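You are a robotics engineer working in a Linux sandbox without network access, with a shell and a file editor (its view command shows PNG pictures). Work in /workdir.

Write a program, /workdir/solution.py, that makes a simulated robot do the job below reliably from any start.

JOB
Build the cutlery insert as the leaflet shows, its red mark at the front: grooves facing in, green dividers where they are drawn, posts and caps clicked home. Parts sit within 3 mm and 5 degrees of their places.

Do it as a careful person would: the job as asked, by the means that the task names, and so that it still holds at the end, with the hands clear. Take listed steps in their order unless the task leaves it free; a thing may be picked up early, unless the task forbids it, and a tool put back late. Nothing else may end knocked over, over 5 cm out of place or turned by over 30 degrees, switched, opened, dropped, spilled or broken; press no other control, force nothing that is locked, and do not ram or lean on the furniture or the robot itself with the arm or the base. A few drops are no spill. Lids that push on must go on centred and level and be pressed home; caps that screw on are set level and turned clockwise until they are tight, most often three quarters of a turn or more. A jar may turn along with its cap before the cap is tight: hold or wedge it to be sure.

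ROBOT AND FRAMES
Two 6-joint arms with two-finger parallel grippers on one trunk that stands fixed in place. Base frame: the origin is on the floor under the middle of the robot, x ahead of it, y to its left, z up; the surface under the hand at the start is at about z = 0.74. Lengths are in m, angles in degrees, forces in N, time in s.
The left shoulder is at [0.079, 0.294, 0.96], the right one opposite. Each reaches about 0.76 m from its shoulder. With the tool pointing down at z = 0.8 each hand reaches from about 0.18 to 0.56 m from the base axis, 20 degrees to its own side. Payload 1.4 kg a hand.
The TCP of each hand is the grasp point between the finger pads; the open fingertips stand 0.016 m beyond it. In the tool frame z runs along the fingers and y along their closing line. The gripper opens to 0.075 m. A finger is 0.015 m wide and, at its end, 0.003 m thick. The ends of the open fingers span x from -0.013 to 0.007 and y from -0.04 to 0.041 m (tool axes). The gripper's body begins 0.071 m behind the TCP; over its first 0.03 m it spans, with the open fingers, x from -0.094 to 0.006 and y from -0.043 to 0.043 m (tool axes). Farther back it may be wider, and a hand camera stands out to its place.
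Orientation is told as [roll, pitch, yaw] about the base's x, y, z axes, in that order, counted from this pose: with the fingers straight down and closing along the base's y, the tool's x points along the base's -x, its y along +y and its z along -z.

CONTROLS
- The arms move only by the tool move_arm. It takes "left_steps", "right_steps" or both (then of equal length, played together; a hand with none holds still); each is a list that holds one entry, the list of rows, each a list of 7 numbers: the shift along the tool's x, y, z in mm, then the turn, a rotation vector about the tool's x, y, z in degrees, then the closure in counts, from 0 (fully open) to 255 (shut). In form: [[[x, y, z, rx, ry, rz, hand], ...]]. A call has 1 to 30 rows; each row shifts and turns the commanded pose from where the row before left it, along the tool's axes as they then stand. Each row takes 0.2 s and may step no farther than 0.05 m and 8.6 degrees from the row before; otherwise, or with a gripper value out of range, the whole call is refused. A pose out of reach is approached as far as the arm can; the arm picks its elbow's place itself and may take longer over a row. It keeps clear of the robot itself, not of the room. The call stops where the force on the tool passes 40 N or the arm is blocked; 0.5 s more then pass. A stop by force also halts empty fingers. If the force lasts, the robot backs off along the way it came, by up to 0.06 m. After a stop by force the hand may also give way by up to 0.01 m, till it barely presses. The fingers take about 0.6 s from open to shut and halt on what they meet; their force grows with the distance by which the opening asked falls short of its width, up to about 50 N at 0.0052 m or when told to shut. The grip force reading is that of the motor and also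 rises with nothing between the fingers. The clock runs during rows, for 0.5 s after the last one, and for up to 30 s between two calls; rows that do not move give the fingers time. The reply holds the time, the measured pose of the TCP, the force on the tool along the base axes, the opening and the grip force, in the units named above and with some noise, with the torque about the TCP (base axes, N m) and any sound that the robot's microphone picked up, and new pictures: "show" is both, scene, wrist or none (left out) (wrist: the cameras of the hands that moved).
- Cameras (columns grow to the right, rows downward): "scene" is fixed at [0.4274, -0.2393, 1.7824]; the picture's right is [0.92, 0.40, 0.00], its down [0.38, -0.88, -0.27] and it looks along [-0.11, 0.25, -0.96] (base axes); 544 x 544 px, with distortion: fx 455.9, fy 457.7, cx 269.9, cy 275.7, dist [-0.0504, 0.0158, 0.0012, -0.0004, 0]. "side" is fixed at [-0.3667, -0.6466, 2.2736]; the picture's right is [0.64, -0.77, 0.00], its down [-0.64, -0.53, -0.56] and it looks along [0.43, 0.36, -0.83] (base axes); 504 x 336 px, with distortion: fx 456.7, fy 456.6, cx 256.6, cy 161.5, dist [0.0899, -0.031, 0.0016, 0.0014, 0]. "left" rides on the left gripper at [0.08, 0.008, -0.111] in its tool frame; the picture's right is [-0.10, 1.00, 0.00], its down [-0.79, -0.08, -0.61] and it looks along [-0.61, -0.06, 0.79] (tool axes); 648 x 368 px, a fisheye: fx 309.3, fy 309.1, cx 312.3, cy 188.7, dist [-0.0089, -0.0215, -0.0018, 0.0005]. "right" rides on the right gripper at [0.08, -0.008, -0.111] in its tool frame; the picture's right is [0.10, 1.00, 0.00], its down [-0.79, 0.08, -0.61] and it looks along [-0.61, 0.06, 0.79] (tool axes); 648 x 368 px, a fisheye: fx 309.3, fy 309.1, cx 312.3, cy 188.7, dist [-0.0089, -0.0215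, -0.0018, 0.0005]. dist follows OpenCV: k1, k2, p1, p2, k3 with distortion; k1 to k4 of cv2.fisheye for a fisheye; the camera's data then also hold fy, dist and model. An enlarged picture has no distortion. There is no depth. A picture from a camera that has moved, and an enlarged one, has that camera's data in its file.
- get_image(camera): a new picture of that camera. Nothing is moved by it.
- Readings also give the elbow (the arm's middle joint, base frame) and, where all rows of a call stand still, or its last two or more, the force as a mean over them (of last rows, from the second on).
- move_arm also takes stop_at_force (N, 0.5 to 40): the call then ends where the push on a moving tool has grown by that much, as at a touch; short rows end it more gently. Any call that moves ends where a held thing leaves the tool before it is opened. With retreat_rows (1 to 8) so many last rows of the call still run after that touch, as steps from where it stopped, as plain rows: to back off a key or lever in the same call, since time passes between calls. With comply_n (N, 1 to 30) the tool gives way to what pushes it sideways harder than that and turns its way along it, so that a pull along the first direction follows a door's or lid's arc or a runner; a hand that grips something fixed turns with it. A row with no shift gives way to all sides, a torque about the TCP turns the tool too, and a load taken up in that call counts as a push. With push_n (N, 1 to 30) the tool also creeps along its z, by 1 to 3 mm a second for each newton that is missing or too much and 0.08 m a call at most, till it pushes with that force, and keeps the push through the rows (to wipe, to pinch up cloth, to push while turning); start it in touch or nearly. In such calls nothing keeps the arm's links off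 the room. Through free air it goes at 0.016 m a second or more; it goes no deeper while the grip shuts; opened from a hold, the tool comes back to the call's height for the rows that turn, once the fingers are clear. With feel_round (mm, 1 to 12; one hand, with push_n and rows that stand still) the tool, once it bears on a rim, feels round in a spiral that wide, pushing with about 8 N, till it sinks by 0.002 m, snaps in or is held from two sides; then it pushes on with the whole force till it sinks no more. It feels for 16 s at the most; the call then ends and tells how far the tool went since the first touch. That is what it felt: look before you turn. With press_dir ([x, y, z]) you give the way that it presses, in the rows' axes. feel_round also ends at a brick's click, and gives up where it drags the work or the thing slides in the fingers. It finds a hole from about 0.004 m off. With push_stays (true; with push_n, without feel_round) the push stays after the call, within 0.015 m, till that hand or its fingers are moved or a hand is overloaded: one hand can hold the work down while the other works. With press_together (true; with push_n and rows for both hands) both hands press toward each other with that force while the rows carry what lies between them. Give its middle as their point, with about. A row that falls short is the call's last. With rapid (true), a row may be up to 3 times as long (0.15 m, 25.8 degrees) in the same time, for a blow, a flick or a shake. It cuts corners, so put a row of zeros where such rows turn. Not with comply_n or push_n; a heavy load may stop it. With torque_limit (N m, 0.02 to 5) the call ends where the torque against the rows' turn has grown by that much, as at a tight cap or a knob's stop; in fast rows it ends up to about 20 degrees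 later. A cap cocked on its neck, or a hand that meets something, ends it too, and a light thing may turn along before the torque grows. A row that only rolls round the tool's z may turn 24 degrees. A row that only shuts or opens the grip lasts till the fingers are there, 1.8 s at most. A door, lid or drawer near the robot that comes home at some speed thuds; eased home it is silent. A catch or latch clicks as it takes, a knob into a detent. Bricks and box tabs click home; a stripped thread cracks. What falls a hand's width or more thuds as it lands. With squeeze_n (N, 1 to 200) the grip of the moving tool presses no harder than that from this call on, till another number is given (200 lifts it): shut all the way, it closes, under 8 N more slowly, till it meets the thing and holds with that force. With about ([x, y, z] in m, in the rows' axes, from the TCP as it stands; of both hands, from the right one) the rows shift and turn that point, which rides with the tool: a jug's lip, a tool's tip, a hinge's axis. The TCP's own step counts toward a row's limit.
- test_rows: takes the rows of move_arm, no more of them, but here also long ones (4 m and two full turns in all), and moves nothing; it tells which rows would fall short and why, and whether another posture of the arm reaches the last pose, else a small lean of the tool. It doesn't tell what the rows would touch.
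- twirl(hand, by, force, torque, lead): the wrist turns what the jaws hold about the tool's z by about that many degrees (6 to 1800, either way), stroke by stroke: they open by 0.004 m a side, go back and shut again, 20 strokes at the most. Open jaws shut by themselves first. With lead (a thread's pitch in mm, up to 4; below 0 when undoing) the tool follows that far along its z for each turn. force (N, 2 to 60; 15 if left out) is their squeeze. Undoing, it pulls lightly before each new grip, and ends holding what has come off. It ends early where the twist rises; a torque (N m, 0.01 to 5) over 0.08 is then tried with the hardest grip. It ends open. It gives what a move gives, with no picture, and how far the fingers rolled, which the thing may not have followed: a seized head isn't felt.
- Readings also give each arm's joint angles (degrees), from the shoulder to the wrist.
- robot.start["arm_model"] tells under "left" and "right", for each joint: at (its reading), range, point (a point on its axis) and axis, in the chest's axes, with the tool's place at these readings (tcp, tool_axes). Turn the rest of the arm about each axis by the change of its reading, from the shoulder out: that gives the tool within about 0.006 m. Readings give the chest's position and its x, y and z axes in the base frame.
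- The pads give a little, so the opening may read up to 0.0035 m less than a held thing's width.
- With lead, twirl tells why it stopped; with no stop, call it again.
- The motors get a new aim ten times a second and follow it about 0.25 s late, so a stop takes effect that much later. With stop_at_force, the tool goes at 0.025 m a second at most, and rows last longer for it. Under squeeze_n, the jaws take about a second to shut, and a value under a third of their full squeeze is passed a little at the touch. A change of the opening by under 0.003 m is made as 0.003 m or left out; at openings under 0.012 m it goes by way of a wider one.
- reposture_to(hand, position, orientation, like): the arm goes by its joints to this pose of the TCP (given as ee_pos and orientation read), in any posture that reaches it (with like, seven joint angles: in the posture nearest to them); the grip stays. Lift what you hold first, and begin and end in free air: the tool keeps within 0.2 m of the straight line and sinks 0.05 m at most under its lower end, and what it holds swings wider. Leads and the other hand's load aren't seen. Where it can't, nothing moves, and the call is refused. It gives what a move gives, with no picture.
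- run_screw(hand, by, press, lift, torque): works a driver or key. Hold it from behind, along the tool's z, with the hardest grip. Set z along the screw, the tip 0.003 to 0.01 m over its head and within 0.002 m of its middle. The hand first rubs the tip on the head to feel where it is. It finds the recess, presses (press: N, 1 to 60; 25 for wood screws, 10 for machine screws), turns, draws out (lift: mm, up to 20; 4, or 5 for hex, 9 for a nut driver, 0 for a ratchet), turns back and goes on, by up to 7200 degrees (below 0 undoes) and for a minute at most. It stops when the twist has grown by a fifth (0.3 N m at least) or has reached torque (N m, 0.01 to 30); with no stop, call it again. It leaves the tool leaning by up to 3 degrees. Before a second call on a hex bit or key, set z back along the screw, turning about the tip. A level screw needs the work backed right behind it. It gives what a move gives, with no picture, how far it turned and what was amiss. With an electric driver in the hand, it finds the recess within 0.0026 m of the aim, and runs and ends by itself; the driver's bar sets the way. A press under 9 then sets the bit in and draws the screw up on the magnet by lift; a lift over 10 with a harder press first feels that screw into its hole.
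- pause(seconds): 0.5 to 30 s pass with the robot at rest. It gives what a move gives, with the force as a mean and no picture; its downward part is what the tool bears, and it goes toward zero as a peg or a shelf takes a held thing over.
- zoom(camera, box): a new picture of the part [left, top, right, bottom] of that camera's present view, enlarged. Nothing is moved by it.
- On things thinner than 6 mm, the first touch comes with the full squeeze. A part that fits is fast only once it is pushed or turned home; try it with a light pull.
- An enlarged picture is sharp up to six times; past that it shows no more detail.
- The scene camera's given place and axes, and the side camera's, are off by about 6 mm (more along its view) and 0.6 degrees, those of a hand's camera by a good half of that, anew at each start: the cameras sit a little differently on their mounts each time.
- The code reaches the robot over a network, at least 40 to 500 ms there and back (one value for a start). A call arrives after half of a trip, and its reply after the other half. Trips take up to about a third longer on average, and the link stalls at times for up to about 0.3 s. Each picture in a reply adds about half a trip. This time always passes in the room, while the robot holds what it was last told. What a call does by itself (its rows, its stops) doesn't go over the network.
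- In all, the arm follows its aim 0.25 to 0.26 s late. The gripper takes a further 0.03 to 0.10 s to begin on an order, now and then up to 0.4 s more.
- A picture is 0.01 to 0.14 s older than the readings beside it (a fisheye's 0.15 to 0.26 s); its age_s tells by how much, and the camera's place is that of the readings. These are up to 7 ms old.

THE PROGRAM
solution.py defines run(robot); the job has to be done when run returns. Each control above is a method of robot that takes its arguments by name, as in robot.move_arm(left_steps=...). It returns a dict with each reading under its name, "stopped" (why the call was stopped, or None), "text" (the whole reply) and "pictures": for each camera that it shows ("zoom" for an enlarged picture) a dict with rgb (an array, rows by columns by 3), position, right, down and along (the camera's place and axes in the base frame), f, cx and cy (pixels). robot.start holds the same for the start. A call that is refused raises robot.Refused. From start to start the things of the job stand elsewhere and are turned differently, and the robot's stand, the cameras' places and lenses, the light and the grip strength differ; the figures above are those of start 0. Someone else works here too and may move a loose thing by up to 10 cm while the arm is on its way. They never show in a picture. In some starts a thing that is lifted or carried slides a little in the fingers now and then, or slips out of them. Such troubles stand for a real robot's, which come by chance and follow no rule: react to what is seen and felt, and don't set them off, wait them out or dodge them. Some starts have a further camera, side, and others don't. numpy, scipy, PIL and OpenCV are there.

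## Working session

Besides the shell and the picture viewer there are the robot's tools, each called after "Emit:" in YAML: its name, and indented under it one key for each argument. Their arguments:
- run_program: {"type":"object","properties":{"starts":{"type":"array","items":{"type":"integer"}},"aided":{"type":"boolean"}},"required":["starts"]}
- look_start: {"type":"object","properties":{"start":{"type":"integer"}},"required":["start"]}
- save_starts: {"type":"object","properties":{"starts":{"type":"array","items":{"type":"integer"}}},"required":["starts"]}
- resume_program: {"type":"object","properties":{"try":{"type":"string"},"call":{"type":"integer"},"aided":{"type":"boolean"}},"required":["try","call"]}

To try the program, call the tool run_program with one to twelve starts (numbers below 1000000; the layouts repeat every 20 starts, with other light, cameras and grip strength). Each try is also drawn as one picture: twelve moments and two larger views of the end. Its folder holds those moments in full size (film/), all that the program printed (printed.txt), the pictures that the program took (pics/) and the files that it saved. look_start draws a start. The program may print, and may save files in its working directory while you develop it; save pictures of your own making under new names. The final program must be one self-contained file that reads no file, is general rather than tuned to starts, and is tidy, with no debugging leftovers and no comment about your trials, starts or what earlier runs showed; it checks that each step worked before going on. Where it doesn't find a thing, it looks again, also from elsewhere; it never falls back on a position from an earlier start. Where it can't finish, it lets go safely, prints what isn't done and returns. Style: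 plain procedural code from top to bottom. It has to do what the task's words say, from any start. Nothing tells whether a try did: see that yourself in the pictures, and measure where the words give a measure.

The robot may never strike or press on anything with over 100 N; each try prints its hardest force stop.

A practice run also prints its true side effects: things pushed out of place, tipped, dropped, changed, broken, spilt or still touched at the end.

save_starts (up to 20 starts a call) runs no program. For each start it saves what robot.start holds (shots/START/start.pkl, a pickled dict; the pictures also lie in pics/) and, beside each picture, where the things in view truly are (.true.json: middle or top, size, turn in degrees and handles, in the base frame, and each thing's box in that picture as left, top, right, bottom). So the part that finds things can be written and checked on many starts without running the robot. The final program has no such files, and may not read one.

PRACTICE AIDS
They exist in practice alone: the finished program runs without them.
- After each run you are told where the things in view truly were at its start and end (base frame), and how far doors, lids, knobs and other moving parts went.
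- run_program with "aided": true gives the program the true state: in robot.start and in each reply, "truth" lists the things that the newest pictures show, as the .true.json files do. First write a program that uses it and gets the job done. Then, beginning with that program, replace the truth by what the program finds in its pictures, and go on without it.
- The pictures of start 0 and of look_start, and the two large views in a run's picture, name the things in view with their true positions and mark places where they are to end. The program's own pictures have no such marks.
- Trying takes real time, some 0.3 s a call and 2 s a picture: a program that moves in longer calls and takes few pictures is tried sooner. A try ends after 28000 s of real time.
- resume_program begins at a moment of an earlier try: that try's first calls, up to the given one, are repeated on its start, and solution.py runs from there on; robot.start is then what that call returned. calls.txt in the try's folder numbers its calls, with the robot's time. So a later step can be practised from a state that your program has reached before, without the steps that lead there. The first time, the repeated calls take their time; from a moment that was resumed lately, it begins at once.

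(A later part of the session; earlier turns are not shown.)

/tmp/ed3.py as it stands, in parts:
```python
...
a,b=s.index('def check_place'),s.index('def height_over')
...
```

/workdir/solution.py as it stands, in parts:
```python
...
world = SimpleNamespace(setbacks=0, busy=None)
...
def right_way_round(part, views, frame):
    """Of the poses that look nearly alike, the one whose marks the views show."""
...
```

```bash
cd /workdir; sed -n 900,1420p solution.py
```

```text
def start_up(robot):
    world.robot, world.reply, world.cameras = robot, robot.start, robot.start['pictures']
    world.arms = {hand: new_arm(hand, robot.start) for hand in SIDE}
    world.parts = [new_part('plate', np.eye(4))] + [
        new_part(kind, frame, 9 if kind == 'post' else 13) for kind in RACKS for frame in RACKS[kind]]
    world.base = inv(pose((0.46, 0, 0.752)))


# ---------------------------------------------------------------- finding loose parts

HUNT = 0.11
SURE_FIT = {'post': 0.45, 'long wall': 0.45, 'short wall': 0.45, 'pale divider': 0.52, 'green divider': 0.5,
            'cap': 0.68}
TABLE_SPOTS = np.array(list(product((-0.19, -0.03, 0.13), (-0.38, -0.19, 0, 0.19, 0.38), (0,))))


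def part_room(part, frame, margin):
    x, y = part.shape.half + margin
    return box_corners(frame, (-x, x), (-y, y), (-margin, part.shape.top + margin))


def view_from(camera, points):
    """An enlarged picture of these points from the scene camera or from a hand's."""
    return enlarge(camera, world.scene, points) if camera == 'scene' else look(world.arms[camera], points)


def free_view(camera):
    """Brings the arms to where that camera sees the table."""
    for arm in world.arms.values():
        if arm.hand == camera:
            watch(arm)
        elif camera == 'scene' and norm(arm.q - OUT_OF_VIEW) > 12:
            travel(arm, OUT_OF_VIEW)


def views_round(points):
    """These points as the scene camera sees them, and the nearer hand from two sides."""
    free_view('scene')
    views, middle = [view_from('scene', points)], points.mean(0)
    arm = min(world.arms.values(), key=lambda arm: norm(middle - shoulder(arm)))
    ahead = middle - shoulder(arm)
    for side in (-1, 1):
        swing, tilt = np.array(list(product(range(40, -1, -10), range(-20, 51, 5)))).T
        tools = tool_frame(middle, np.arctan2(ahead[1], ahead[0]) / DEG + side * swing, tilt) @ pose((0.03, 0, -0.19))
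        costs = strain(arm, tools) + abs(tilt - 10) / 20 - swing / 10
        costs[clearance(tools, hand_dots(75), None) < 0.02] = np.inf
        if costs.min() < np.inf:
            with suppress(Trouble):
                travel(arm, joints_for(arm, tools[costs.argmin()]))
                views.append(look(arm, points))
    return views


def fit_part(part, views, guesses, least=GOOD_FIT):
    """Corrects a part's pose from the views. Each guess is a pose, a pivot and a doubt. Tells whether it was found."""
    best, found = least, part.pose
    for part.pose, pivot, doubt in guesses:
        shift, _, score = align(views, [part], pivot, np.diag(doubt ** 2))
        if score > best:
            best, found = score + 0.06, shift @ part.pose
        if score > max(least, 0.5):
            break
    part.pose = found
    return best > least


def ground(x, y):
    """The height of the plate, the board or the table."""
    on_plate, on_board = (abs(x) < 0.122) & (abs(y) < 0.152), (x > -0.14) & (x < 0.193) & (abs(y) < 0.386)
    return np.select([on_plate, on_board], [0.01, 0], -0.012)


def resting_turns(kind):
    """A coarse choice of the ways in which a loose part can stand, lean or lie."""
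    if kind == 'cap':
        return [np.eye(3)] + [turn('z', yaw) @ turn('y', pitch)
                              for yaw, pitch in product(range(0, 360, 45), (30, 60, 90))]
    if kind == 'post':
        return [turn('z', yaw) @ turn('y', pitch) @ turn('z', spin)
                for yaw, pitch, spin in product(range(0, 360, 15), (0, 25, 50, 70, 90), (0, 45))]
    step, pitches = (12, range(-60, 91, 30)) if kind == 'green divider' else (3, (0,))
    return [turn('z', yaw) @ turn('y', pitch) @ turn('x', roll)
            for yaw, pitch, roll in product(range(0, 180, step), pitches, np.arange(-90, 90, 22.5))]


def whole_pixels(view, points):
    return np.clip(to_pixels(view.picture, apply(inv(view.frame), points)) + 0.5, 0, view.size - 1).astype(np.int32)


def forget_known(view):
    """Makes the view blind to the edges and the colour of the parts whose places are known."""
    known = np.zeros(view.tone.shape[:2], np.uint8)
    cv2.polylines(known, whole_pixels(view, visible_edges(view, world.parts, np.eye(4))[0]), False, 1, 3)
    view.known, view.maps = known > 0, {}
    view.green = cv2.dilate((view.tone @ (0, -0.42, 0.67) > 0.12).astype(np.float32), np.ones((5, 5)))
    for part in world.parts:
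        seen = apply(inv(view.frame) @ part.pose, part.shape.dots)
        if part.kind == 'green divider' and seen[:, 2].min() > 0.05:
            cv2.fillConvexPoly(view.green, cv2.convexHull(to_pixels(view.picture, seen).astype(np.int32)), 0.3)


def off_colour(part, views):
    """Whether the part is a green one and the views don't show it so."""
    shown = [whole_pixels(view, visible_edges(view, [part], np.eye(4))[0].mean(1)).T for view in views]
    green = np.concatenate([view.green[rows, columns] for view, (columns, rows) in zip(views, shown)])
    return part.kind == 'green divider' and green.sum() < 0.6 * len(green)


def overlaps(part, frame):
    """Whether the part would reach deep into a known one or into the furniture."""
    core = part.shape.middle + 0.7 * (part.shape.dots - part.shape.middle)
    return gaps(frame[None], core, [one.shape.hull @ inv(one.pose) for one in world.parts] + FURNITURE)[0] < -2.5 * MM


def likely_places(view, part, near, height, count):
    """The likeliest poses round a point, at a height over the ground, at which the view shows the part's edges."""
    body, step = part.shape, 0.003 if part.kind == 'cap' else 0.005
    x, y = np.mgrid[-HUNT:HUNT:step, -HUNT:HUNT:step] + np.reshape(near[:2], (2, 1, 1))
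    floor, to_camera = np.stack([x, y, ground(x, y) + height], -1).reshape(-1, 3), inv(view.frame)
    grid = apply(to_camera, floor).astype(np.float32)
    nearness = edge_nearness(view, max(round(0.6 * step * view.picture['f'] / np.median(grid[:, 2])), 2))
    nearness = nearness + 0.4 * view.green * (part.kind == 'green divider')
    lengths = np.cumsum(norm(body.edges[:, 1] - body.edges[:, 0], axis=1))
    edges = body.edges[np.searchsorted(lengths, np.linspace(0, 0.999, 130) * lengths[-1])]
    points = edges[:, 0] + (np.arange(130) * 0.618 % 1)[:, None] * (edges[:, 1] - edges[:, 0])
    found = []
    for rotation in resting_turns(part.kind):
        rest = pose(-rotation @ body.middle * (1, 1, 0) - (0, 0, (body.dots @ rotation[2]).min()), rotation)
        middle = pose(floor.mean(0)) @ rest
        shown = ~hidden(apply(inv(middle), view.frame[:3, 3]), points, body.solids)
        ends = to_pixels(view.picture, apply(to_camera @ middle, edges[shown]))
        ways = np.round(np.arctan2(*((ends[:, 1] - ends[:, 0]) * (-1, 1)).T) / np.pi * 12).astype(int) % 12
        pattern = (apply(rest, points[shown]) @ to_camera[:3, :3].T).astype(np.float32)
        pixels = to_pixels(view.picture, grid[:, None] + pattern)
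        columns, rows = np.moveaxis(np.clip(pixels + 0.5, 0, view.size - 1).astype(np.int32), -1, 0)
        score = nearness[ways, rows, columns].mean(-1).reshape(x.shape)
        peaks = np.flatnonzero(score == cv2.dilate(score, np.ones((5, 5))))
        found += [(score.flat[i], pose(floor[i]) @ rest) for i in peaks[np.argsort(-score.flat[peaks])[:4]]]
    places = []
    for _, frame in sorted(found, key=lambda option: -option[0]):
        alike = sum(norm(apply(frame, body.middle) - apply(place, body.middle)) < 0.012 for place in places)
        if len(places) < count and alike < 3 and not overlaps(part, frame):
            places.append(frame)
    return places


def settle(part, views, frame, doubt):
    """The score and the pose of the part's best fit to the views near a pose."""
    for scale in (1, 0.3):
        part.pose = frame
        pivot = pose(apply(frame, part.shape.middle), frame[:3, :3])
        shift, _, score = align(views, [part], pivot, np.diag((doubt * scale) ** 2))
        frame = shift @ frame
    part.pose = frame
    return (0 if overlaps(part, frame) or off_colour(part, views) else score), frame


def locate(part, views, near):
    """The score and the pose of the part's best fit round a point. One view can only find what rests level."""
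    for view in views:
        forget_known(view)
    sway = min(0.5 / part.shape.half[0], 12)
    doubt = spread(7, 7, 7, 12, sway, sway) if len(views) > 1 else spread(4, 4, 0.3, 0.1, 0.1, 2)
    starts = [frame for view in views for frame in likely_places(view, part, near, 0, 8)
              if len(views) > 1 or frame[2, 2] > 0.99]
    for view, height in product(views[:2] * (len(views) > 1), (0.025, 0.05)):
        starts += likely_places(view, part, near, height, 4)
    fits = [settle(part, views, frame, doubt) for frame in starts]
    return max(fits, key=first, default=(0, None))


def turned_over(part, frame, axis):
    middle = part.shape.middle
    return frame @ pose(middle, turn(axis, 180)) @ pose(-middle)


def marks_score(part, views, frame):
    """How well the views show the part's marks at a pose; middling if they are hidden."""
    part.pose = frame
    marks = SimpleNamespace(pose=frame, shape=SimpleNamespace(edges=part.shape.marks, solids=part.shape.solids))
    return search(views, [marks], frame, np.diag(spread(0.5, 0.3, 0.3, 0.1, 0.02, 0.05) ** 2), 100)[1] or 0.38


def right_way_round(part, views, frame):
    """Of the poses that look nearly alike, the one whose marks the views show."""
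    if frame[2, 2] < 0:
        frame = turned_over(part, frame, 'y')
    if 'divider' in part.kind or part.kind == 'post' and frame[2, 2] > 0.7:
        return frame
    options = [frame, turned_over(part, frame, 'z' if 'wall' in part.kind else 'y')]
    if part.kind in CLICKING and len(views) > 1:
        options = [settle(part, views, option, spread(1, 1, 2, 1, 1, 1))[1] for option in options]
    scores = [marks_score(part, views, option) for option in options]
    return options[np.argmax(scores)]


def face_grooves(wall):
    """Finds out which way a wall in the rack has its grooves."""
    views = [view_from('scene', part_room(wall, wall.pose, 0.01))]
    fit_part(wall, views, [(wall.pose, wall.pose, spread(1, 1, 0.3, 0.3, 0.1, 0.2))])
    if right_way_round(wall, views, wall.pose)[0, 0] < 0:
        wall.home.frame = turned_over(wall, wall.home.frame, 'z')
    wall.pose = wall.home.frame


def hunt(kind, near, at_a_glance=False):
    """The pose of a part that is not among the known ones: round a point, or else anywhere on the table."""
    part = new_part(kind, np.eye(4))
    spots = [near * np.array((1, 1, 0)), *sorted(TABLE_SPOTS, key=lambda at: norm(at - near))]
    for at, glance in [(spots[0], True)] * at_a_glance + [(at, False) for at in spots]:
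        reach = HUNT + part.shape.half[0] / 2
        points = box_corners(pose(at), (-reach, reach), (-HUNT, HUNT), (0, 0.03))
        views = [view_from('scene', points)] if glance else views_round(points)
        score, frame = locate(part, views, at)
        if score > SURE_FIT[kind]:
            frame = right_way_round(part, views, frame)
            return frame
    raise Trouble(f'a {kind} is not to be found')


def astray(part, frame):
    """Whether the part is tilted against a frame or lies beside it, rather than just above it."""
    here = inv(frame) @ part.pose
    aside = norm((part.pose - frame)[:2, 3]) + abs(here[1, 0]) * part.shape.half[0] * (part.kind not in CLICKING)
    return aside > 5 * MM or here[2, 2] < 0.985


def find_again(part):
    """Looks for a part that may have been moved or dropped."""
    world.parts = [one for one in world.parts if one is not part]
    part.pose = hunt(part.kind, apply(part.pose, part.shape.middle))
    world.parts.append(part)
    home = part.home.frame
    if astray(part, home) or part.pose[2, 3] > home[2, 3] + max(part.home.entry, 3 * MM):
        part.home, part.fallen, part.clicked = place_for(part.pose), True, False


# ---------------------------------------------------------------- choosing a hand and a grip

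DETOUR = 6


def opening_for(width):
    return min(width + 22, 75)


def grip_set(width, opening, grips, costs):
    """Tool frames in a part's frame that hold it by one width, and how little each is liked."""
    return SimpleNamespace(width=width, opening=opening, grips=grips, costs=costs)


@lru_cache
def usual_grips(kind):
    """The grips from above on a part that stands upright."""
    def grips(width, yaws, offsets, tilts, height, pad, dislike=0):
        yaw, along, tilt = np.array(list(product(yaws, offsets, tilts)), float).T
        tools = tool_frame(np.c_[along, 0 * along, 0 * along + height] * MM, yaw, tilt) @ pose(-np.array(pad) * MM)
        if kind == 'cap':
            tools[:, :3, 3] -= turn('z', yaw)[..., 0] * (8 - tilt[:, None] / 9) * MM
        free = gaps(tools, hand_dots(opening_for(width)), [SHAPES[kind].hull]) > 4 * MM
        costs = (along / 50) ** 2 + ((tilt - 10) / 25) ** 2 + dislike
        return grip_set(width, opening_for(width), tools[free], costs[free])

    length, thickness = np.round(2 * SHAPES[kind].half / MM)
    if kind == 'post':
        return [grips(thickness, range(0, 360, 90), (0,), range(0, 56, 5), 30, (-2, 0, 6)),
                grips(thickness, range(0, 360, 90), (0,), range(0, 31, 10), 42, (-2, 0, 8), 4)]
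    if kind == 'cap':
        return [grips(thickness, range(0, 360, 15), (0,), range(0, 46, 5), 2.5, (7, 0, 16))]
    offsets = [at for at in (0, -12, 12, -34, 34, -68, 68, -98, 98) if abs(at) < length / 2 - 18]
    sets = [grips(thickness, (0, 180), offsets, range(-20, 41, 5), 38, (-2, 0, 8))]
    if length < 70:
        sets.append(grips(length, (90, 270), (0,), range(0, 46, 5), 42, (-2, 0, 10), 1.5))
    return sets


@lru_cache
def rescue_grips(kind):
    """Grips from all sides, for a part that has fallen."""
    def grips(width, turns, long, short):
        def across(half):
            return np.linspace(-1, 1, 3 if half < 20 else 5 if half < 40 else 9) * (half - min(half / 2, 8))

        x, z, tilt = np.array(list(product(across(long), across(short), range(0, 360, 15)))).T
        tools = tool_frame(np.c_[x, 0 * x, z] * MM, 0, tilt) @ pose((MM, 0, -14 * MM))
        pad = np.array([*product((-7, -1, 5), (0,), (15, 13, 11, 8, 4, 0)), (-1, 0, -14)]) * MM
        touching = (abs(tools[:, ::2, :3] @ pad.T + tools[:, ::2, 3:]) < np.array([[long], [short]]) * MM).all(1)
        share = touching[:, :-1].mean(1)
        block = solid(rectangle(-long, long, -width / 2, width / 2), -short, short)
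        free = (share > 0.2) & ~touching[:, -1] & (gaps(tools, hand_dots(width + 10), [block]) > 4 * MM)
        tools = pose((0, 0, 5.2 * MM if kind == 'cap' else 25 * MM), turns[:, None]) @ tools[free]
        costs = 2 + (0.5 + (x[free] / 60) ** 2) / share[free] ** 2
        return grip_set(width, width + 10, tools.reshape(-1, 4, 4), np.tile(costs, len(turns)))

    length, thickness = np.round(2 * SHAPES[kind].half / MM)
    if kind == 'post':
        return [grips(thickness, turn('z', range(0, 360, 90)), 13, 25)]
    if kind == 'cap':
        return [grips(thickness, turn('z', range(0, 360, 30)), 7, 5.2)]
    sets = [grips(thickness, turn('z', (0, 180)), length / 2, 25),
            grips(50, turn('x', (90, 270)), length / 2, thickness / 2)]
    if length < 70:
        sets.append(grips(length, turn('z', (90, 270)), thickness / 2, 25))
    return sets


def leaned(frame, lean):
    """A frame tipped toward the robot about its own origin."""
    return pose(frame[:3, 3], turn('y', -lean) @ frame[:3, :3])


def strain(arm, tools):
    """How awkward these tool frames are for the arm: nothing, more, or endless where they are out of reach."""
    q = joints_for(arm, tools)
    to_limit = np.minimum(q - LIMITS[0], LIMITS[1] - q).min(-1)
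    reached = (joint_room(q) > 0) & (to_limit > 3) & (SIDE[arm.hand] * tools[..., 1, 3] > -0.16)
    return np.where(reached, (np.maximum(62 - q[..., 2], 0) / 12) ** 2 + np.maximum(8 - to_limit, 0) / 2, np.inf)


def drawn_off(tools, start, distance):
    """Tool frames drawn away from a part at a pose: straight up if it stands, else back along the fingers."""
    return raised(tools, distance) if start[2, 2] > 0.98 else tools @ pose((0, 0, -distance))


def hand_room(tools, way, part, hulls=()):
    """For each tool frame, the room round the open fingertips and that round the rest of the hand, open or shut."""
    wide = hand_dots(way.opening)
    both = np.unique(np.r_[wide, hand_dots(way.width)], axis=0)
    tips, rest = wide[wide[:, 2] > -0.02], both[both[:, 2] <= -0.02]
    return np.array([clearance(tools, tips, part, hulls), clearance(tools, rest, part, hulls)])


def ways_to_hold(part, start, sets, hulls=()):
    """Each hand with those grips by which it can take the part from a pose. Setbacks bring other grips to the fore."""
    ways, random = [], np.random.default_rng(world.setbacks)
    for arm, choice in product(world.arms.values(), sets):
        tools = start @ choice.grips
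        costs = choice.costs + np.maximum(strain(arm, tools), strain(arm, drawn_off(tools, start, 0.028)))
        costs += 10 * np.maximum(tools[:, 2, 2] + 0.55, 0)
        costs += max(world.setbacks - 1, 0) * random.uniform(0, 3, len(costs))
        some = np.flatnonzero(costs < np.inf)
        room = hand_room(drawn_off(tools[some], start, 0.003), choice, part, hulls)
        costs[some] += np.maximum(7 - room[1] / MM, 0) / 6
        some = some[room.min(0) > 2.5 * MM]
        ways += [(arm, grip_set(choice.width, choice.opening, choice.grips[some], costs[some]))] if len(some) else []
    return ways


def ways_to_take(part):
    arm = holder()
    if arm:
        return [(arm, grip_set(arm.width, min(arm.width + 10, 75), inv(arm.held)[None], np.zeros(1)))]
    return ways_to_hold(part, part.pose, usual_grips(part.kind) + (rescue_grips(part.kind) if part.fallen else []))


def carries(part, ways, place):
    """The ways for one hand to bring the part to a place, the easiest first."""
    options = []
    for (arm, choice), angle, lean in product(ways, place.turns, place.leans):
        if lean and choice.width > 40:
            continue
        end = place.frame @ pose(rotation=turn('z', angle))
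        mouth = leaned(raised(end, place.entry), lean)
        release = mouth if lean else raised(end, place.entry / 2 * (choice.width > 50))
        placing = np.maximum(strain(arm, raised(mouth, 0.02) @ choice.grips), strain(arm, release @ choice.grips))
        costs = choice.costs + placing * (1.5 + placing / 4) + (3 + lean / 3) * (lean > 0)
        options += [SimpleNamespace(cost=cost, arm=arm, grip=grip, width=choice.width, opening=choice.opening, end=end,
                                    mouth=mouth, release=release, lean=lean, place=place, giver=None)
                    for cost, grip in zip(costs, choice.grips) if cost < np.inf]
    for carry in sorted(options, key=lambda option: option.cost)[:400]:
        tool = raised(carry.release, 0.003) @ carry.grip
        if hand_room(tool[None], amended(carry, opening=opening_for(carry.width)), part).min() > 2.5 * MM:
            yield carry


def best_carry(part, ways, place):
    return next(carries(part, ways, place), None)


def is_free(place, part):
    """Whether a slot or hole is empty, or a spot on the open has room for the part."""
    distances = [norm(p.pose[:3, 3] - place.frame[:3, 3]) for p in standing_parts()[1:]]
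    if place.entry:
        return min(distances) > 0.02
    return min(distances) > 0.05 and clearance(raised(place.frame, 0.02)[None], part.shape.dots, part)[0] > 0.015


def hands_apart(giver, carry):
    """Whether two hands keep clear of each other while one takes a part from the other."""
    taker = inv(giver.grip) @ carry.grip
    back = pose(np.outer((0, 0.03, 0.06), (0, 0, -1)))
    stages = ((taker @ back, carry.opening, giver.width), (taker[None], carry.width, giver.width),
              (inv(back) @ taker, carry.width, giver.opening))
    return all(gaps(frames, hand_dots(taking), hand_solids(giving)).min() > 5 * MM for frames, taking, giving in stages)


def meeting_place(part, giver, carry):
    """The cost and the pose at which two hands can best hold the part together, each from its own side."""
    middle = np.mean([shoulder(arm) for arm in world.arms.values()], axis=0) * (1, 1, 0)
    points = middle + list(product((0.28, 0.36), (-0.05, 0, 0.05), (0.18,)))
    frames = pose(points[:, None], Rotation.random(1500, 0).as_matrix()).reshape(-1, 4, 4) @ pose(-part.shape.middle)
    costs = 0
    for way in (giver, carry):
        tools = frames @ way.grip
        aside = SIDE[way.arm.hand] * (tools[:, 1, :3] @ -np.array(TOOL) + tools[:, 1, 3] - frames[:, 1, 3])
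        costs = costs + np.maximum(strain(way.arm, tools), strain(way.arm, tools @ pose((0, 0, -0.06))))
        costs = costs + 2 * (1 + tools[:, 2, :3] @ way.arm.mount[:3, 2]) + np.where(aside > 0.06, 0, np.inf)
    for i in np.argsort(costs)[:10]:
        bodies = [(frames[i] @ way.grip, hand_dots(way.opening)) for way in (giver, carry)]
        bodies.append((frames[i], part.shape.dots))
        if min(clearance(frame[None], points, part)[0] for frame, points in bodies) > 0.03:
            return costs[i], frames[i]
    return np.inf, None


def handovers(part, ways, goals):
    """Carries to one of the goals that begin by taking the part from the other hand, each after its cost."""
    givers = [SimpleNamespace(cost=cost, arm=arm, grip=grip, width=choice.width, opening=choice.opening)
              for arm, choice in ways for cost, grip in zip(choice.costs, choice.grips)]
    anyhow = list(product(world.arms.values(), usual_grips(part.kind)))
    takers = [(carry.cost + onward, carry)
              for onward, goal in goals[:8] for carry in islice(carries(part, anyhow, goal), 150)]
    pairs = [(giver.cost + cost, giver, carry)
             for giver in givers for cost, carry in takers if giver.arm is not carry.arm]
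    pairs = sorted(Random(0).sample(pairs, min(len(pairs), 3000)), key=first)
    options = []
    for cost, giver, carry in islice((pair for pair in pairs if hands_apart(*pair[1:])), 40):
        meeting, frame = meeting_place(part, giver, carry)
        if meeting < np.inf:
            options.append((cost + meeting, amended(carry, giver=giver, meeting=frame)))
    return options


def best_route(parts, place, stations=()):
    """The part to take and its first carry on the easiest way to the place, or None.

    The way may lead over a station, or from hand to hand for a part that has fallen or is held awry.
    """
    ways = [(part, ways_to_take(part)) for part in parts]
    routes = [(carry.cost, part, carry) for part, own in ways for carry in [best_carry(part, own, place)] if carry]
    goals = [(0, place)]
    if min([route[0] for route in routes], default=np.inf) > DETOUR:
        for station in filter(lambda station: is_free(station, parts[0]), stations):
            second = best_carry(parts[0], ways_to_hold(parts[0], station.frame, usual_grips(parts[0].kind)), place)
            goals += [(second.cost + DETOUR, station)] if second else []
        routes += [(carry.cost + onward, part, carry) for (part, own), (onward, station) in product(ways, goals[1:])
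                   for carry in [best_carry(part, own, station)] if carry]
    for part, own in ways:
        if not routes and (part.fallen or holder()):
            routes += [(cost, part, carry) for cost, carry in handovers(part, own, sorted(goals, key=first))]
    return min(routes, key=first)[1:] if routes else None


# ---------------------------------------------------------------- taking and placing a part

AIMS = 0.9 * MM * np.array([(0, 0), (0, 0), (1, 0), (-1, 0), (0, 1), (0, -1), (1, 1), (-1, -1), (1, -1), (-1, 1),
                            (2, 0), (-2, 0), (0, 2), (0, -2)])


def both_views(arm, part):
    """The part as the idle hand and this hand see it."""
    return [look(other(arm), part_room(part, raised(part.pose, -0.02), 0.06)), look(arm)]


def in_sight(part, views):
    return sum(len(visible_edges(view, [part], np.eye(4))[0]) for view in views) >= 20


def check_hold(arm):
    """Measures with both hands' cameras how the part lies in the fingers."""
    part, doubts = arm.part, (spread(1.2, 0.7, 1.2, 1, 1.5, 1), spread(5, 1.5, 5, 3, 8, 3), spread(12, 1, 12, 2, 20, 2))
    if arm.opening < 2 * MM:
        raise Trouble(f'the {part.kind} has slipped out of the fingers')
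    views = both_views(arm, part)
    if not fit_part(part, views, [(part.pose, true_tool(arm), doubt) for doubt in doubts]) and in_sight(part, views):
        raise Trouble(f'the {part.kind} is not to be seen in the fingers')
    arm.held = inv(true_tool(arm)) @ part.pose


def check_place(arm, part):
    """Measures where a part is: with this hand's camera, and with the others if it is hidden from that."""
    views, doubts = [], [spread(1, 1, 0.3, 0.7, 0.7, 1.5), spread(5, 5, 0.3, 0.7, 0.7, 1.5)]
    if part.pose[2, 2] < 0.99 or holder():
        sway = min(0.05 / part.shape.half[0], 1.5)
        doubts = [spread(1.5, 1.5, 1.5, 1.5, sway, sway)]
    for camera in (arm.hand, other(arm).hand, 'scene'):
        views.append(view_from(camera, part_room(part, part.pose, 0.06)) if views else look(arm))
        if in_sight(part, views):
            if fit_part(part, views, [(part.pose, part.pose, doubt) for doubt in doubts], 0.4):
                return
            raise Trouble(f'the {part.kind} is not where it was')


def grasp(part, way, goal):
    """Closes a hand that hovers near a part on it, with the tool at the goal."""
    arm = way.arm
    glide(arm, goal)
    look(arm)
    steer(arm, goal, np.eye(4), np.diag(1 / spread(1, 1, 1.2, 1.5, 1.5, 1.5)))
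    set_fingers(arm, 0)
    if abs(arm.opening / MM - way.width + 1.5) > 3.5:
        set_fingers(arm, way.opening)
        glide(arm, drawn_off(true_tool(arm), part.pose, 0.04), 0.008, False)
        raise Trouble(f'the fingers missed the {part.kind}')
    error = untwist(inv(true_tool(arm)) @ goal)
    arm.part, arm.width, arm.held = part, way.width, twist(error * (1, 0, 1, 0, 1, 0)) @ inv(way.grip)


def take(part, way):
    """Takes a part from where it stands or lies."""
    arm, start = way.arm, part.pose
    watch(other(arm))
    set_fingers(arm, way.opening)
    height = part.shape.top - way.grip[2, 3] + 0.03 if start[2, 2] > 0.98 else 0.05
    travel(arm, joints_for(arm, drawn_off(start @ way.grip, start, max(height, 0.02))))
    check_place(arm, part)
    grasp(part, way, part.pose @ way.grip)
    glide(arm, drawn_off(true_tool(arm), start, 0.028), 0.006)
    check_hold(arm)
```

```bash
cd /workdir; sed -n 1420,1931p solution.py
```

```text
    check_hold(arm)


def hand_over(part, carry):
    """Passes the held part to the other hand in mid-air."""
    giver, arm, back = carry.giver.arm, carry.arm, pose((0, 0, -0.06))
    watch(arm)
    travel(giver, joints_for(giver, carry.meeting @ inv(giver.held)))
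    check_hold(giver)
    set_fingers(arm, carry.opening)
    travel(arm, joints_for(arm, part.pose @ carry.grip @ back))
    check_place(arm, part)
    grasp(part, carry, part.pose @ carry.grip)
    giver.part = None
    set_fingers(giver, carry.giver.opening)
    glide(giver, true_tool(giver) @ back, 0.008)
    watch(giver)
    check_hold(arm)


def height_over(part, frame):
    """How far the higher end of the part stands above a frame."""
    half = part.shape.half[0]
    return apply(part.pose, [(-half, 0, 0), (half, 0, 0)])[:, 2].max() - frame[2, 3]


def land(arm, mouth, depth):
    """Lines the held part up over the mouth and lowers it by the shoulder alone."""
    half = arm.part.shape.half[0]
    down = point_slopes(arm, arm.held[:3, 3])[:3, 1]
    shear = np.eye(6)
    shear[:2, 2] = -down[:2] / down[2]
    axes = np.kron(np.eye(2), turn('z', -np.arctan2(mouth[1, 0], mouth[0, 0]) / DEG))
    weights = np.diag(1 / spread(0.55, 0.55, 1.8, 1.2, min(1.2, 0.07 / half), min(1.2, 0.035 / half))) @ axes @ shear
    if arm.part.kind == 'cap':
        weights[5] = 0
    hover = pose(down / down[2] * (4 * MM + half / 100 + 5 * MM * norm(mouth[:2, 2]))) @ mouth
    for _ in range(4):
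        if steer(arm, hover, arm.held, weights):
            break
        look(arm)
    if abs(weights @ offset(hover, arm.part.pose)).max() > 5:
        raise Trouble(f'the {arm.part.kind} cannot be lined up')
    for extra in (0, 0.003, 0.005):
        follow(arm, [arm.q + np.eye(6)[1] * (mouth[2, 3] - depth - extra - arm.part.pose[2, 3]) / down[2]], False)
        if height_over(arm.part, mouth) < -0.6 * depth:
            break


def slides_on(carry):
    """Tries whether a wall or divider whose lower end is at its grooves goes on down them."""
    arm = carry.arm
    if carry.lean or arm.part.kind in CLICKING:
        return True
    glide(arm, raised(carry.mouth, -0.022) @ inv(arm.held), 0.005, False)
    return height_over(arm.part, carry.mouth) < -0.009


def enter(carry):
    """Brings the held part's lower end into its slots or hole, aiming a little aside if it lands on the rim."""
    arm, depth = carry.arm, min(carry.place.entry * 0.8, 7 * MM)
    for aim in AIMS:
        glide(arm, raised(carry.mouth, 0.007) @ inv(arm.held))
        check_hold(arm)
        land(arm, pose((*aim, 0)) @ carry.mouth, depth)
        check_hold(arm)
        sunk = height_over(arm.part, carry.mouth) < -0.36 * depth
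        if sunk and not astray(arm.part, carry.mouth) and slides_on(carry):
            return
        glide(arm, raised(true_tool(arm), 0.015 - min(height_over(arm.part, carry.mouth), 0)), 0.006, False)
        check_hold(arm)
    raise Trouble(f'the {arm.part.kind} does not go in')


def lead_for_push(arm, point, slant=0):
    """By how much each joint has to be led for a point of the tool to push down with a newton, and a little ahead."""
    force = np.r_[slant * true_tool(arm)[:2, 2], -1]
    return force @ point_slopes(arm, point)[:3] / DEG / STIFFNESS


def press(arm, point, part, forces):
    """Gives the part short pushes with a point of the tool, each harder than the last, until it clicks."""
    start, lead = arm.q, lead_for_push(arm, point, 0.3)
    for force in forces:
        rows = rows_needed(untwist(inv(links(arm.hand, start)[6]) @ links(arm.hand, start + lead * force)[6]) * 1.05)
        ramp = [start + lead * f for f in np.linspace(0, force, max(rows, 4) + 1)]
        with suppress(Trouble):  # a far push may count as a blocked arm, which ends it as well
            send(arm, ramp[1:] + ramp[::-1])
        if part.clicked:
            break


def right_up(carry):
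    """Stands a leaning part up in the mouths of its slots between loosening fingers, so that it slides in."""
    arm, tool = carry.arm, true_tool(carry.arm)
    arm.part = None
    near = -np.sign(tool[0, 1])
    tip = apply(tool, np.array([-1, near * carry.width / 2, 16]) * MM)
    push = carry.end[0, 3] - carry.width / 2 * MM + 1.5 * MM - tip[0]

    def step(share, tilt):
        opening = max(carry.width, 10) + 13 * share
        return opening, pose(tip + (push * share, 0, 0), turn('y', -tilt * share) @ tool[:3, :3]) @ pose(
            np.array([1, -near * opening / 2, -16]) * MM)

    tilt = min(range(0, 21, 2), key=lambda tilt: strain(arm, step(1, tilt)[1]) + tilt / 2)
    for share in (0.25, 0.5, 0.75, 1):
        opening, goal = step(share, tilt)
        set_fingers(arm, opening)
        glide(arm, goal, 0.003, False)
    steer(arm, goal, np.eye(4), np.diag(1 / spread(1, 3, 3, 3, 3, 3)))


def put(part, carry):
    """Brings the held part to the end of its carry and lets go of it there."""
    arm, place = carry.arm, carry.place
    travel(arm, joints_for(arm, raised(carry.mouth, 0.02) @ inv(arm.held)))
    check_hold(arm)
    if any(place.leans):
        carry = best_carry(part, ways_to_take(part), amended(place, frame=carry.end, turns=(0,))) or carry
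    if not place.entry:
        glide(arm, raised(carry.end, 0.004) @ inv(arm.held))
        look(arm)
        steer(arm, raised(carry.end, 0.004), arm.held, np.diag(1 / spread(2, 2, 2, 0.7, 0.7, 4)))
        glide(arm, raised(carry.end, -0.001) @ inv(arm.held), 0.005, False)
    else:
        part.clicked = False
        enter(carry)
        if carry.lean:
            right_up(carry)
        elif part.kind not in CLICKING:
            glide(arm, raised(carry.release, -0.002) @ inv(arm.held), 0.005, False)
        elif place.final and not part.clicked:
            press(arm, arm.held[:3, 3], part, (20, 26, 32))
    arm.part, part.home, part.fallen = None, place_for(carry.end, place.entry / MM, final=place.final), False
    set_fingers(arm, opening_for(carry.width))
    tool = true_tool(arm)
    glide(arm, raised(tool, max(part.pose[2, 3] + part.shape.top + 0.03 - tool[2, 3], 0.005)))
    check_put(arm, part)


def check_put(arm, part):
    """Measures where a part has come to rest."""
    last, end = part.pose, part.home.frame
    part.pose, loose, wide = end, spread(2, 2, 3, 2, 2, 2), spread(3, 3, 12, 6, 5, 3)
    close = spread(0.5, 0.5, 2, 0.5, 0.6, 0.3) if part.home.entry else spread(1.5, 1.5, 0.5, 0.3, 0.3, 1.5)
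    views = both_views(arm, part)
    seen = fit_part(part, views, [(end, end, close), (last, last, loose), (end, end, wide), (last, last, wide)], 0.35)
    if in_sight(part, views) and not seen or part.home.entry and (astray(part, end) or not seen):
        raise Trouble(f'the {part.kind} is not where it was put')


def move(part, carry):
    """Takes a part, unless it is held already, and puts it where the carry ends."""
    world.busy = part
    if not holder():
        take(part, carry.giver or carry)
    if carry.giver:
        hand_over(part, carry)
    put(part, carry)


# ---------------------------------------------------------------- working with the shut fingertips

def top_of(part, way):
    """The middle of a part's upper side, whichever that is. To draw a long part some way, a point near its hind end."""
    if any(way) and part.kind != 'cap':
        points, ahead = apply(part.pose, part.shape.dots), way / norm(way)
        hind = points[points @ ahead < (points @ ahead).min() + 0.006]
        return np.r_[hind.mean(0)[:2] + 0.014 * ahead[:2], hind[:, 2].max()]
    return apply(part.pose, (0, 0, part.shape.top * (part.pose[2, 2] > 0)))


def plan_touch(part, way=(0, 0, 0)):
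    """The handiest way to bring the fingertips down on the part's top, or behind its rim to draw it some way.

    A post is touched with its stud between them. Gives the arm, the point of its tool that touches and the
    tool's frames over the part, at it and at the end of the way; or None.
    """
    options, stud = [], part.kind == 'post' and not any(way)
    top, back = top_of(part, way) - (0, 0, stud * MM), -np.divide(way, norm(way) or 1)
    for arm, yaw, tilt, roll, beyond in product(world.arms.values(), (0, -15, 15), range(2, 58, 5),
                                                (0,) if stud else (0, -90, 90), (22, 19, 17) if any(way) else (0,)):
        ahead = top - shoulder(arm)
        heading = np.arctan2(ahead[1], ahead[0]) / DEG + yaw
        tip = np.array([-1 if roll else 6 - 2.5 * stud, np.sign(roll) * 3, 16]) * MM
        along, across, _ = back @ turn('z', heading)
        tool = tool_frame(top + back * beyond * MM, heading, tilt) @ pose(rotation=turn('z', -roll)) @ pose(-tip)
        sink = np.array((0, 0, -beyond / 6 - 4 * across ** 2)) * MM
        tools = pose([(0, 0, 0.02), sink, sink + way]) @ tool
        dislike = (tilt / 30) ** 2 + abs(yaw) / 30 + abs(roll) / 90 - beyond / 2 + 3 * across ** 2
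        cost = strain(arm, tools).max() + dislike
        if cost < np.inf and along > -0.25:
            options.append((cost, arm, tip, tools))
    for _, arm, tip, tools in sorted(options, key=first):
        if clearance(raised(tools, 0.003), hand_dots(0), part).min() > 1.5 * MM:
            return arm, tip, tools
    return None


def touch(part, way=(0, 0, 0)):
    """Brings the shut fingertips to the part. Gives the arm and the point of its tool that touches."""
    plan, world.busy = plan_touch(part, way), part
    if not plan:
        raise Trouble(f'no fingertip reaches the {part.kind}')
    (arm, tip, tools), top, stud = plan, top_of(part, way), part.kind == 'post' and not any(way)
    watch(other(arm))
    set_fingers(arm, 14 * stud)
    travel(arm, joints_for(arm, tools[0]))
    check_place(arm, part)
    shift = pose(top_of(part, way) - top)
    hover = raised(shift @ tools[0], -0.016)
    glide(arm, hover)
    look(arm)
    if stud:
        steer(arm, raised(hover, -0.006), np.eye(4), np.diag(1 / spread(1, 1, 1.3, 3, 3, 3)))
        set_fingers(arm, 0)
        if abs(arm.opening - 6 * MM) > 3 * MM:
            raise Trouble("the fingers missed the post's stud")
    else:
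        steer(arm, hover, np.eye(4), np.diag(1 / spread(1, 1, 2, 3, 3, 3)))
        glide(arm, raised(shift @ tools[1], -0.002), 0.004, False)
    return arm, tip


def drag(part, way):
    """Draws a part over the board with the fingertips on its far rim."""
    arm, tip = touch(part, way)
    start = true_tool(arm)
    push = 1.5 * lead_for_push(arm, tip)
    shares = np.linspace(0, 1, int(norm(way) / 0.005) + 2)
    follow(arm, [joints_for(arm, pose(way * share) @ start) + push for share in shares], False)
    moved = apply(true_tool(arm), tip) - apply(start, tip)
    glide(arm, raised(true_tool(arm), 0.025), 0.006, False)
    guesses = [pose(moved * (share, share, 0)) @ part.pose for share in (1, 0.7, 0.4, 0)]
    doubt = spread(5, 5, 0.1, 0.1, 0.1, 0.1)
    if part.fallen:
        part.pose = guesses[0]
        back_off()
        find_again(part)
    elif not fit_part(part, both_views(arm, part), [(guess, guess, doubt) for guess in guesses]):
        raise Trouble(f'the {part.kind} is not where it was drawn')
    part.home = place_for(part.pose)


def can_drag(part, way):
    room = clearance(pose(np.outer(np.linspace(0, 1, 10), way)) @ part.pose, part.shape.dots, part)
    return not holder() and room.min() > min(room[0], 0) - 2 * MM and plan_touch(part, way)


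def draw_clear(part):
    """Draws a part that no hand can take toward the robot, along one of its own axes. Tells whether there was a way."""
    own = part.pose[:3, :3].T
    axes = [axis * (1, 1, 0) / norm(axis[:2]) for axis in np.r_[own, -own] if norm(axis[:2]) > 0.7]
    for length, axis in product((0.05, 0.03, 0.015), sorted(axes, key=first)):
        if can_drag(part, axis * length):
            drag(part, axis * length)
            return True
    return False


# ---------------------------------------------------------------- the caps and the leaflet

def flat_picture(view, frame, x, y):
    """What the view shows on a grid in a frame's xy plane."""
    pixels = to_pixels(view.picture, apply(inv(view.frame) @ frame, np.stack([x, y, 0 * x], -1))).astype(np.float32)
    return cv2.remap(view.tone, pixels[..., 0], pixels[..., 1], cv2.INTER_LINEAR)


ANY_TURN = range(0, 360, 15)
PARKING = ([place_for(spot(-178, y, -12), 0, ANY_TURN) for y in (-250, -180, -110, -40, 40, 110, 180, 250)]
           + [place_for(spot(140, y), 0, ANY_TURN) for y in (-275, -205, 205, 270)])


def shoulder_distance(frame):
    return min(norm((frame[:3, 3] - shoulder(arm))[:2]) for arm in world.arms.values())


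def later_grips(cap, frame):
    """By how many grips a hand could easily take a cap from a pose once the insert stands."""
    if shoulder_distance(frame) > 0.57 or frame[2, 2] < 0.9:
        return 0
    return sum(len(way.grips) for _, way in ways_to_hold(cap, frame, usual_grips('cap'), [BUILT_INSERT]))


def parking_spots(cap):
    """The free spots near the robot, each after the cost of taking the cap from there later."""
    counts = [(later_grips(cap, place.frame), place) for place in PARKING if is_free(place, cap)]
    return sorted(((14 / count + (place.frame[0, 3] > 0), place) for count, place in counts if count > 3), key=first)


def park(cap):
    """Carries a cap to a free spot near the robot, or draws it to where it can be taken. Tells whether it could."""
    spots, ways = parking_spots(cap), ways_to_take(cap)
    options = [(carry.cost + later + norm(carry.end[:3, 3] - cap.pose[:3, 3]), carry)
               for later, place in spots for carry in islice(carries(cap, ways, place), 1)]
    if ways and not options:
        options = handovers(cap, ways, spots)
    if options:
        move(cap, min(options, key=first)[1])
        return True
    for goal in [spot(146, y) for y in range(-200, 201, 20)]:
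        way, ways = (goal[:3, 3] - cap.pose[:3, 3]) * (1, 1, 0), ways_to_hold(cap, goal, usual_grips('cap'))
        costs = [carry.cost for _, place in spots[:4] for carry in islice(carries(cap, ways, place), 1)]
        options += [(min(costs) + norm(way) / 0.012, way)] if costs else []
    for _, way in sorted(options, key=first):
        if can_drag(cap, way):
            drag(cap, way)
            return True
    return False


def gather_caps():
    """Parks one more cap that would be hard to take once the insert stands. Tells if there was none to park."""
    caps = [(later_grips(cap, cap.home.frame), cap) for cap in world.parts
            if cap.kind == 'cap' and not cap.home.final and (not holder() or holder().part is cap)]
    caps.sort(key=lambda pair: (pair[1] is not world.busy, pair[0], shoulder_distance(pair[1].pose)))
    return not any(park(cap) for count, cap in caps if count < 2)


def read_leaflet(view):
    """The places of the green dividers in the leaflet's drawing from above, or None if the view doesn't show them."""
    scale, step = 0.281, 0.5
    x, y = np.mgrid[-30:120:step, -270:10:step] * MM
    u, v = np.mgrid[-130:130:step / scale, -160:160:step / scale]
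    walls = (abs(u) < 113) & (abs(v) < 143) & ((abs(u) > 103) | (abs(v) > 133))
    posts = np.hypot(abs(u) - 108, abs(v) - 138) < 14
    pales = (abs(u) < 103) & (abs(v) < 80) & (abs((v + 34.5) % 69 - 34.5) < 5)
    drawing = cv2.GaussianBlur(-np.maximum(walls | posts, 0.5 * pales).astype(np.float32), (0, 0), 1)
    matches = []
    for angle in range(-6, 7):
        page = pose((0.222, -0.135, 0), turn('z', angle)) @ pose((-0.222, 0.135, 0)) @ LEAFLET
        picture = flat_picture(view, page, x, y)
        _, likeness, _, corner = cv2.minMaxLoc(cv2.matchTemplate(picture[..., 0], drawing, cv2.TM_CCOEFF_NORMED))
        matches.append((likeness, corner, picture))
    likeness, (column, row), picture = max(matches, key=first)
    light, _, green = np.moveaxis(picture[row:row + u.shape[0], column:column + u.shape[1]], 2, 0)
    ink, slots = green - light, list(product((52, 0, -52), (103.5, 34.5, -34.5, -103.5)))
    marks = np.array([np.median(ink[(abs(u - a) < 3) & (abs(v - b) < 20)])
                      - np.median(ink[(abs(abs(u - a) - 22) < 6) & (abs(v - b) < 20)]) for a, b in slots])
    order = np.argsort(-marks)
    if likeness > 0.6 and marks[order[4]] > 0.15 and marks[order[5]] < 0.4 * marks[order[4]]:
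        return [slots[i] for i in sorted(order[:5])]
    return None


def green_places():
    """Reads from the leaflet where the green dividers go, counted from the plate's red mark."""
    x, y = np.meshgrid((-0.118, -0.116, 0.116, 0.118), (-0.006, 0, 0.006))
    view = view_from('scene', box_corners(np.eye(4), x[0], y[:, 0], (0.01,)))
    _, warm, green = flat_picture(view, pose((0, 0, 0.01)), x, y).T
    facing = -np.sign(((warm - green) * x.T).sum())
    for camera in ('scene', *SIDE):
        free_view(camera)
        slots = read_leaflet(view_from(camera, box_corners(LEAFLET, (-0.03, 0.12), (-0.27, 0.01), (0,))))
        if slots:
            return sorted(((x * facing, y * facing) for x, y in slots), reverse=True)
    raise Trouble('the leaflet cannot be read')


# ---------------------------------------------------------------- the job

def seat(part):
    """Presses a part home with the fingertips if it stands proud or has not clicked."""
    end, clicking = part.home.frame, part.kind in CLICKING
    for forces in ((24, 31, 37), (32, 38, 44), (38, 44, 48), None):
        proud = height_over(part, end)
        if proud < 1.8 * MM and (part.clicked or not clicking) or proud < 0.8 * MM and not forces:
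            break
        if not forces:
            raise Trouble(f'the {part.kind} does not go home')
        arm, tip = touch(part)
        if not clicking:
            glide(arm, raised(true_tool(arm), min(-(part.pose - end)[2, 3], 0)), 0.004, False)
        press(arm, tip, part, forces if clicking else (7,))
        if part.kind == 'post':
            set_fingers(arm, 20)
        glide(arm, raised(true_tool(arm), 0.025 + proud), 0.006, False)
        check_put(arm, part)
    part.pose, part.slack, part.done = end, spread(0.3, 0.3, 0.2, 0.3, 0.1, 0.15), True


def fit_in(kind, place, stations=()):
    """One step toward having a part of this kind at home in that place. Tells whether it is."""
    if any(part.done and norm(part.pose[:3, 3] - place.frame[:3, 3]) < 0.01 for part in world.parts):
        return True
    parts = [part for part in world.parts if part.kind == kind and not part.done]
    for part in parts:
        if (part.home.final or kind == 'post' and part.clicked) and not holder():
            seat(part)
            return False
    if holder():
        parts, stations = [holder().part], [*stations, holder().part.home]
        if parts[0].kind != kind:
            place, stations = parts[0].home, ()
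    if gather_caps():
        fallen = [part for part in parts if part.fallen]
        route = fallen and best_route(fallen, place, stations) or best_route(parts, place, stations)
        if route:
            move(*route)
        elif holder() or not any(draw_clear(part) for part in fallen):
            world.busy = max(parts, key=lambda part: part.fallen)
            raise Trouble(f'no hand can bring a {kind} to its place')
    return False


def back_off():
    """Lifts the hands clear. Fingers that hold nothing for sure are opened first."""
    for arm in world.arms.values():
        if arm.opening < 2 * MM:
            arm.part = None
        with suppress(Trouble):
            if not arm.part and arm.closure == 255 and arm.opening > 2 * MM:
                set_fingers(arm, opening_for(arm.opening / MM))
            lowest = (arm.part.pose if arm.part else raised(true_tool(arm), -0.016))[2, 3]
            if lowest < 0.075:
                glide(arm, raised(true_tool(arm), 0.08 - lowest), 0.008, False)


def recover():
    """After a setback: lifts the hands clear and finds the part that was being handled."""
    back_off()
    if holder():
        check_hold(holder())
    elif world.busy and not world.busy.done:
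        find_again(world.busy)


def persist(step, *arguments):
    """Repeats a step until it tells that all is done, recovering from what goes wrong on the way."""
    world.setbacks, world.busy, troubled = 0, None, False
    for _ in range(30):
        try:
            if troubled:
                recover()
            troubled = False
            if step(*arguments):
                return
        except Trouble as trouble:
            world.setbacks, troubled = world.setbacks + 1, True
            if world.setbacks > 8:
                raise
    raise Trouble('the work does not get on')


def build(greens):
    """The leaflet's steps in their order. A station is a place where a part can rest to be gripped anew."""
    corners, quarters, either = ((108, -138), (108, 138), (-108, -138), (-108, 138)), (0, 90, 180, 270), (0, 180)
    holes = [place_for(spot(x, y, 10), 9, quarters) for x, y in corners[2:]]
    on_plate = [place_for(spot(x, y, 10, yaw))
                for x, y, yaw in product((-65, -45, -25, 0), (-35, 0, 35), range(-135, 136, 15))]
    grooves = [place_for(spot(0, -69, 10), 50, either)]
    near_grooves = [place_for(spot(-52, y, 10, 90), 50, either) for y in (-103.5, -34.5, 34.5)]
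    leans = range(0, 25, 4)
    for x, y in corners:
        persist(fit_in, 'post', place_for(spot(x, y, 10), 9, quarters, True), holes * (x > 0))
    world.parts[0].slack = spread(1, 1, 0.2, 0, 0, 0.1)  # from here on the posts are the finer marks
    persist(fit_in, 'long wall', place_for(spot(108, 0, 10, 90), 50, (0,), True, leans), on_plate)
    persist(fit_in, 'long wall', place_for(spot(-108, 0, 10, -90), 50, (0,), True), on_plate)
    persist(fit_in, 'short wall', place_for(spot(0, -138, 10, 0), 50, (0,), True), on_plate)
    persist(fit_in, 'short wall', place_for(spot(0, 138, 10, 180), 50, (0,), True), on_plate)
    for y in (69, 0, -69):
        persist(fit_in, 'pale divider', place_for(spot(0, y, 10), 50, either, True), grooves * (y > -69))
    for x, y in greens:
        persist(fit_in, 'green divider', place_for(spot(x, y, 10, 90), 50, either, True, leans), near_grooves)
    for x, y in corners:
        persist(fit_in, 'cap', place_for(spot(x, y, 60.7), 6.5, ANY_TURN, True))


def survey():
    """Finds the caps and the walls' grooved sides, and gets to know the hands. Gives the green dividers' places."""
    for wall in [part for part in world.parts if 'wall' in part.kind]:
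        face_grooves(wall)
    for y in (-0.1, -0.1, 0.1, 0.1):
        world.parts.append(new_part('cap', hunt('cap', (0.15, y, 0), True)))
    greens = green_places()
    for arm in world.arms.values():
        watch(arm)
        measure_fingertips(arm)
        watch(arm)
    return greens


def let_go():
    """Puts down what a hand still holds, and brings both hands clear."""
    back_off()
    route = holder() and best_route([holder().part], holder().part.home)
    if route:
        with suppress(Trouble):
            move(*route)
    arm = holder()
    if arm:
        drops = np.arange(0, 0.3, 0.002)
        room = clearance(pose(np.outer(drops, (0, 0, -1))) @ arm.part.pose, arm.part.shape.dots, arm.part)
        with suppress(Trouble):
            glide(arm, raised(true_tool(arm), -drops[np.argmax(room < 0.001)]), 0.006, False)
        arm.part = None
        back_off()
    for arm in world.arms.values():
        with suppress(Trouble):
            travel(arm, OUT_OF_VIEW)


def run(robot):
    start_up(robot)
    try:
        find_kit()
        build(survey())
    except (Trouble, robot.Refused) as trouble:
        missing = Counter(COUNTS) - Counter(part.kind for part in world.parts if part.done)
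        print(f'Stopped, as {trouble}. Not fitted:', ', '.join(f'{count} x {kind}' for kind, count in missing.items()))
    let_go()
```

```bash
cd /workdir; grep -n -B3 -A4 "frame = right_way_round" dev/src/65_hunt.py; grep -n -A5 "except Trouble as trouble" dev/src/90_run.py; cat dev/final.py; python3 -m pyflakes solution.py 2>&1 | head -5
```

```text
"""src -> solution.py without the development calls"""
import glob,re,sys
out=[]
for f in sorted(glob.glob('/workdir/src/*.py')):
    for line in open(f):
        s=line.strip()
        if re.match(r'(if [^:]*: )?(note|keep|close_up|checkpoint)\(',s) or s.endswith('# dev'): continue
        out.append(line)
open(sys.argv[1] if len(sys.argv)>1 else '/workdir/solution.py','w').write(''.join(out).rstrip()+'\n')
python3.13: No module named pyflakesgrep: dev/src/65_hunt.py: No such file or directory
grep: dev/src/90_run.py: No such file or directory
```

```bash
cd /workdir; grep -n -B3 -A4 "frame = right_way_round" src/65_hunt.py; grep -n -A5 "except Trouble as trouble" src/90_run.py; cat > dev/unused.py <<'E'
import ast,sys,collections
t=ast.parse(open('/workdir/solution.py').read())
loads=collections.Counter(n.id for n in ast.walk(t) if isinstance(n,ast.Name) and isinstance(n.ctx,ast.Load))
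for n in t.body:
    names=[]
    if isinstance(n,(ast.FunctionDef,ast.ClassDef)): names=[n.name]
    elif isinstance(n,ast.Assign): names=[x.id for tg in n.targets for x in ast.walk(tg) if isinstance(x,ast.Name)]
    elif isinstance(n,(ast.Import,ast.ImportFrom)): names=[a.asname or a.name for a in n.names]
    for k in names:
        if not loads[k] and k!='run': print('unused global',k)
for f in ast.walk(t):
    if isinstance(f,ast.FunctionDef):
        ld={n.id for n in ast.walk(f) if isinstance(n,ast.Name) and isinstance(n.ctx,ast.Load)}
        st={n.id for n in ast.walk(f) if isinstance(n,ast.Name) and isinstance(n.ctx,ast.Store)}|{a.arg for a in f.args.args}|{h.name for h in ast.walk(f) if isinstance(h,ast.ExceptHandler) and h.name}
        u=st-ld-{'_'}
        if u: print(f.name,u)
attrs=collections.Counter(n.attr for n in ast.walk(t) if isinstance(n,ast.Attribute) and isinstance(n.ctx,ast.Load))
for n in ast.walk(t):
    if isinstance(n,ast.Call) and getattr(n.func,'id','') in('SimpleNamespace','amended'):
        for k in n.keywords:
            if k.arg and not attrs[k.arg]: print('unused field',k.arg)
E
python3 dev/unused.py
```

```text
207-        views = [view_from('scene', points)] if glance else views_round(points)
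208-        score, frame = locate(part, views, at)
209-        if score > SURE_FIT[kind]:
210:            frame = right_way_round(part, views, frame)
211-            note('! found', part.kind, len(views), round(score, 2), (apply(frame, part.shape.middle) / MM).round(), frame[2, :3].round(2))
212-            return frame
213-    raise Trouble(f'a {kind} is not to be found')
214-
79:        except Trouble as trouble:
80-            note('! trouble', trouble)
81-            world.setbacks, troubled = world.setbacks + 1, True
82-            if world.setbacks > 8:
83-                raise
84-    raise Trouble('the work does not get on')
persist {'trouble'}
```

```bash
cd /workdir; python3 - <<'E'
s=open('dev/final.py').read()
s=s.replace("open(sys.argv[1] if","""text=''.join(out)
text=text.replace("            frame = right_way_round(part, views, frame)\\n            return frame\\n","            return right_way_round(part, views, frame)\\n")
text=text.replace("        except Trouble as trouble:\\n            world.setbacks","        except Trouble:\\n            world.setbacks")
out=[text]
open(sys.argv[1] if""")
open('dev/final.py','w').write(s)
E
python3 dev/final.py; python3 dev/unused.py; python3 -c "import solution"; wc -l solution.py; grep -n "return right_way_round\|except Trouble" solution.py; cp solution.py /tmp/final_2.py
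```

```text
1930 solution.py
1117:            return right_way_round(part, views, frame)
1857:        except Trouble:
```

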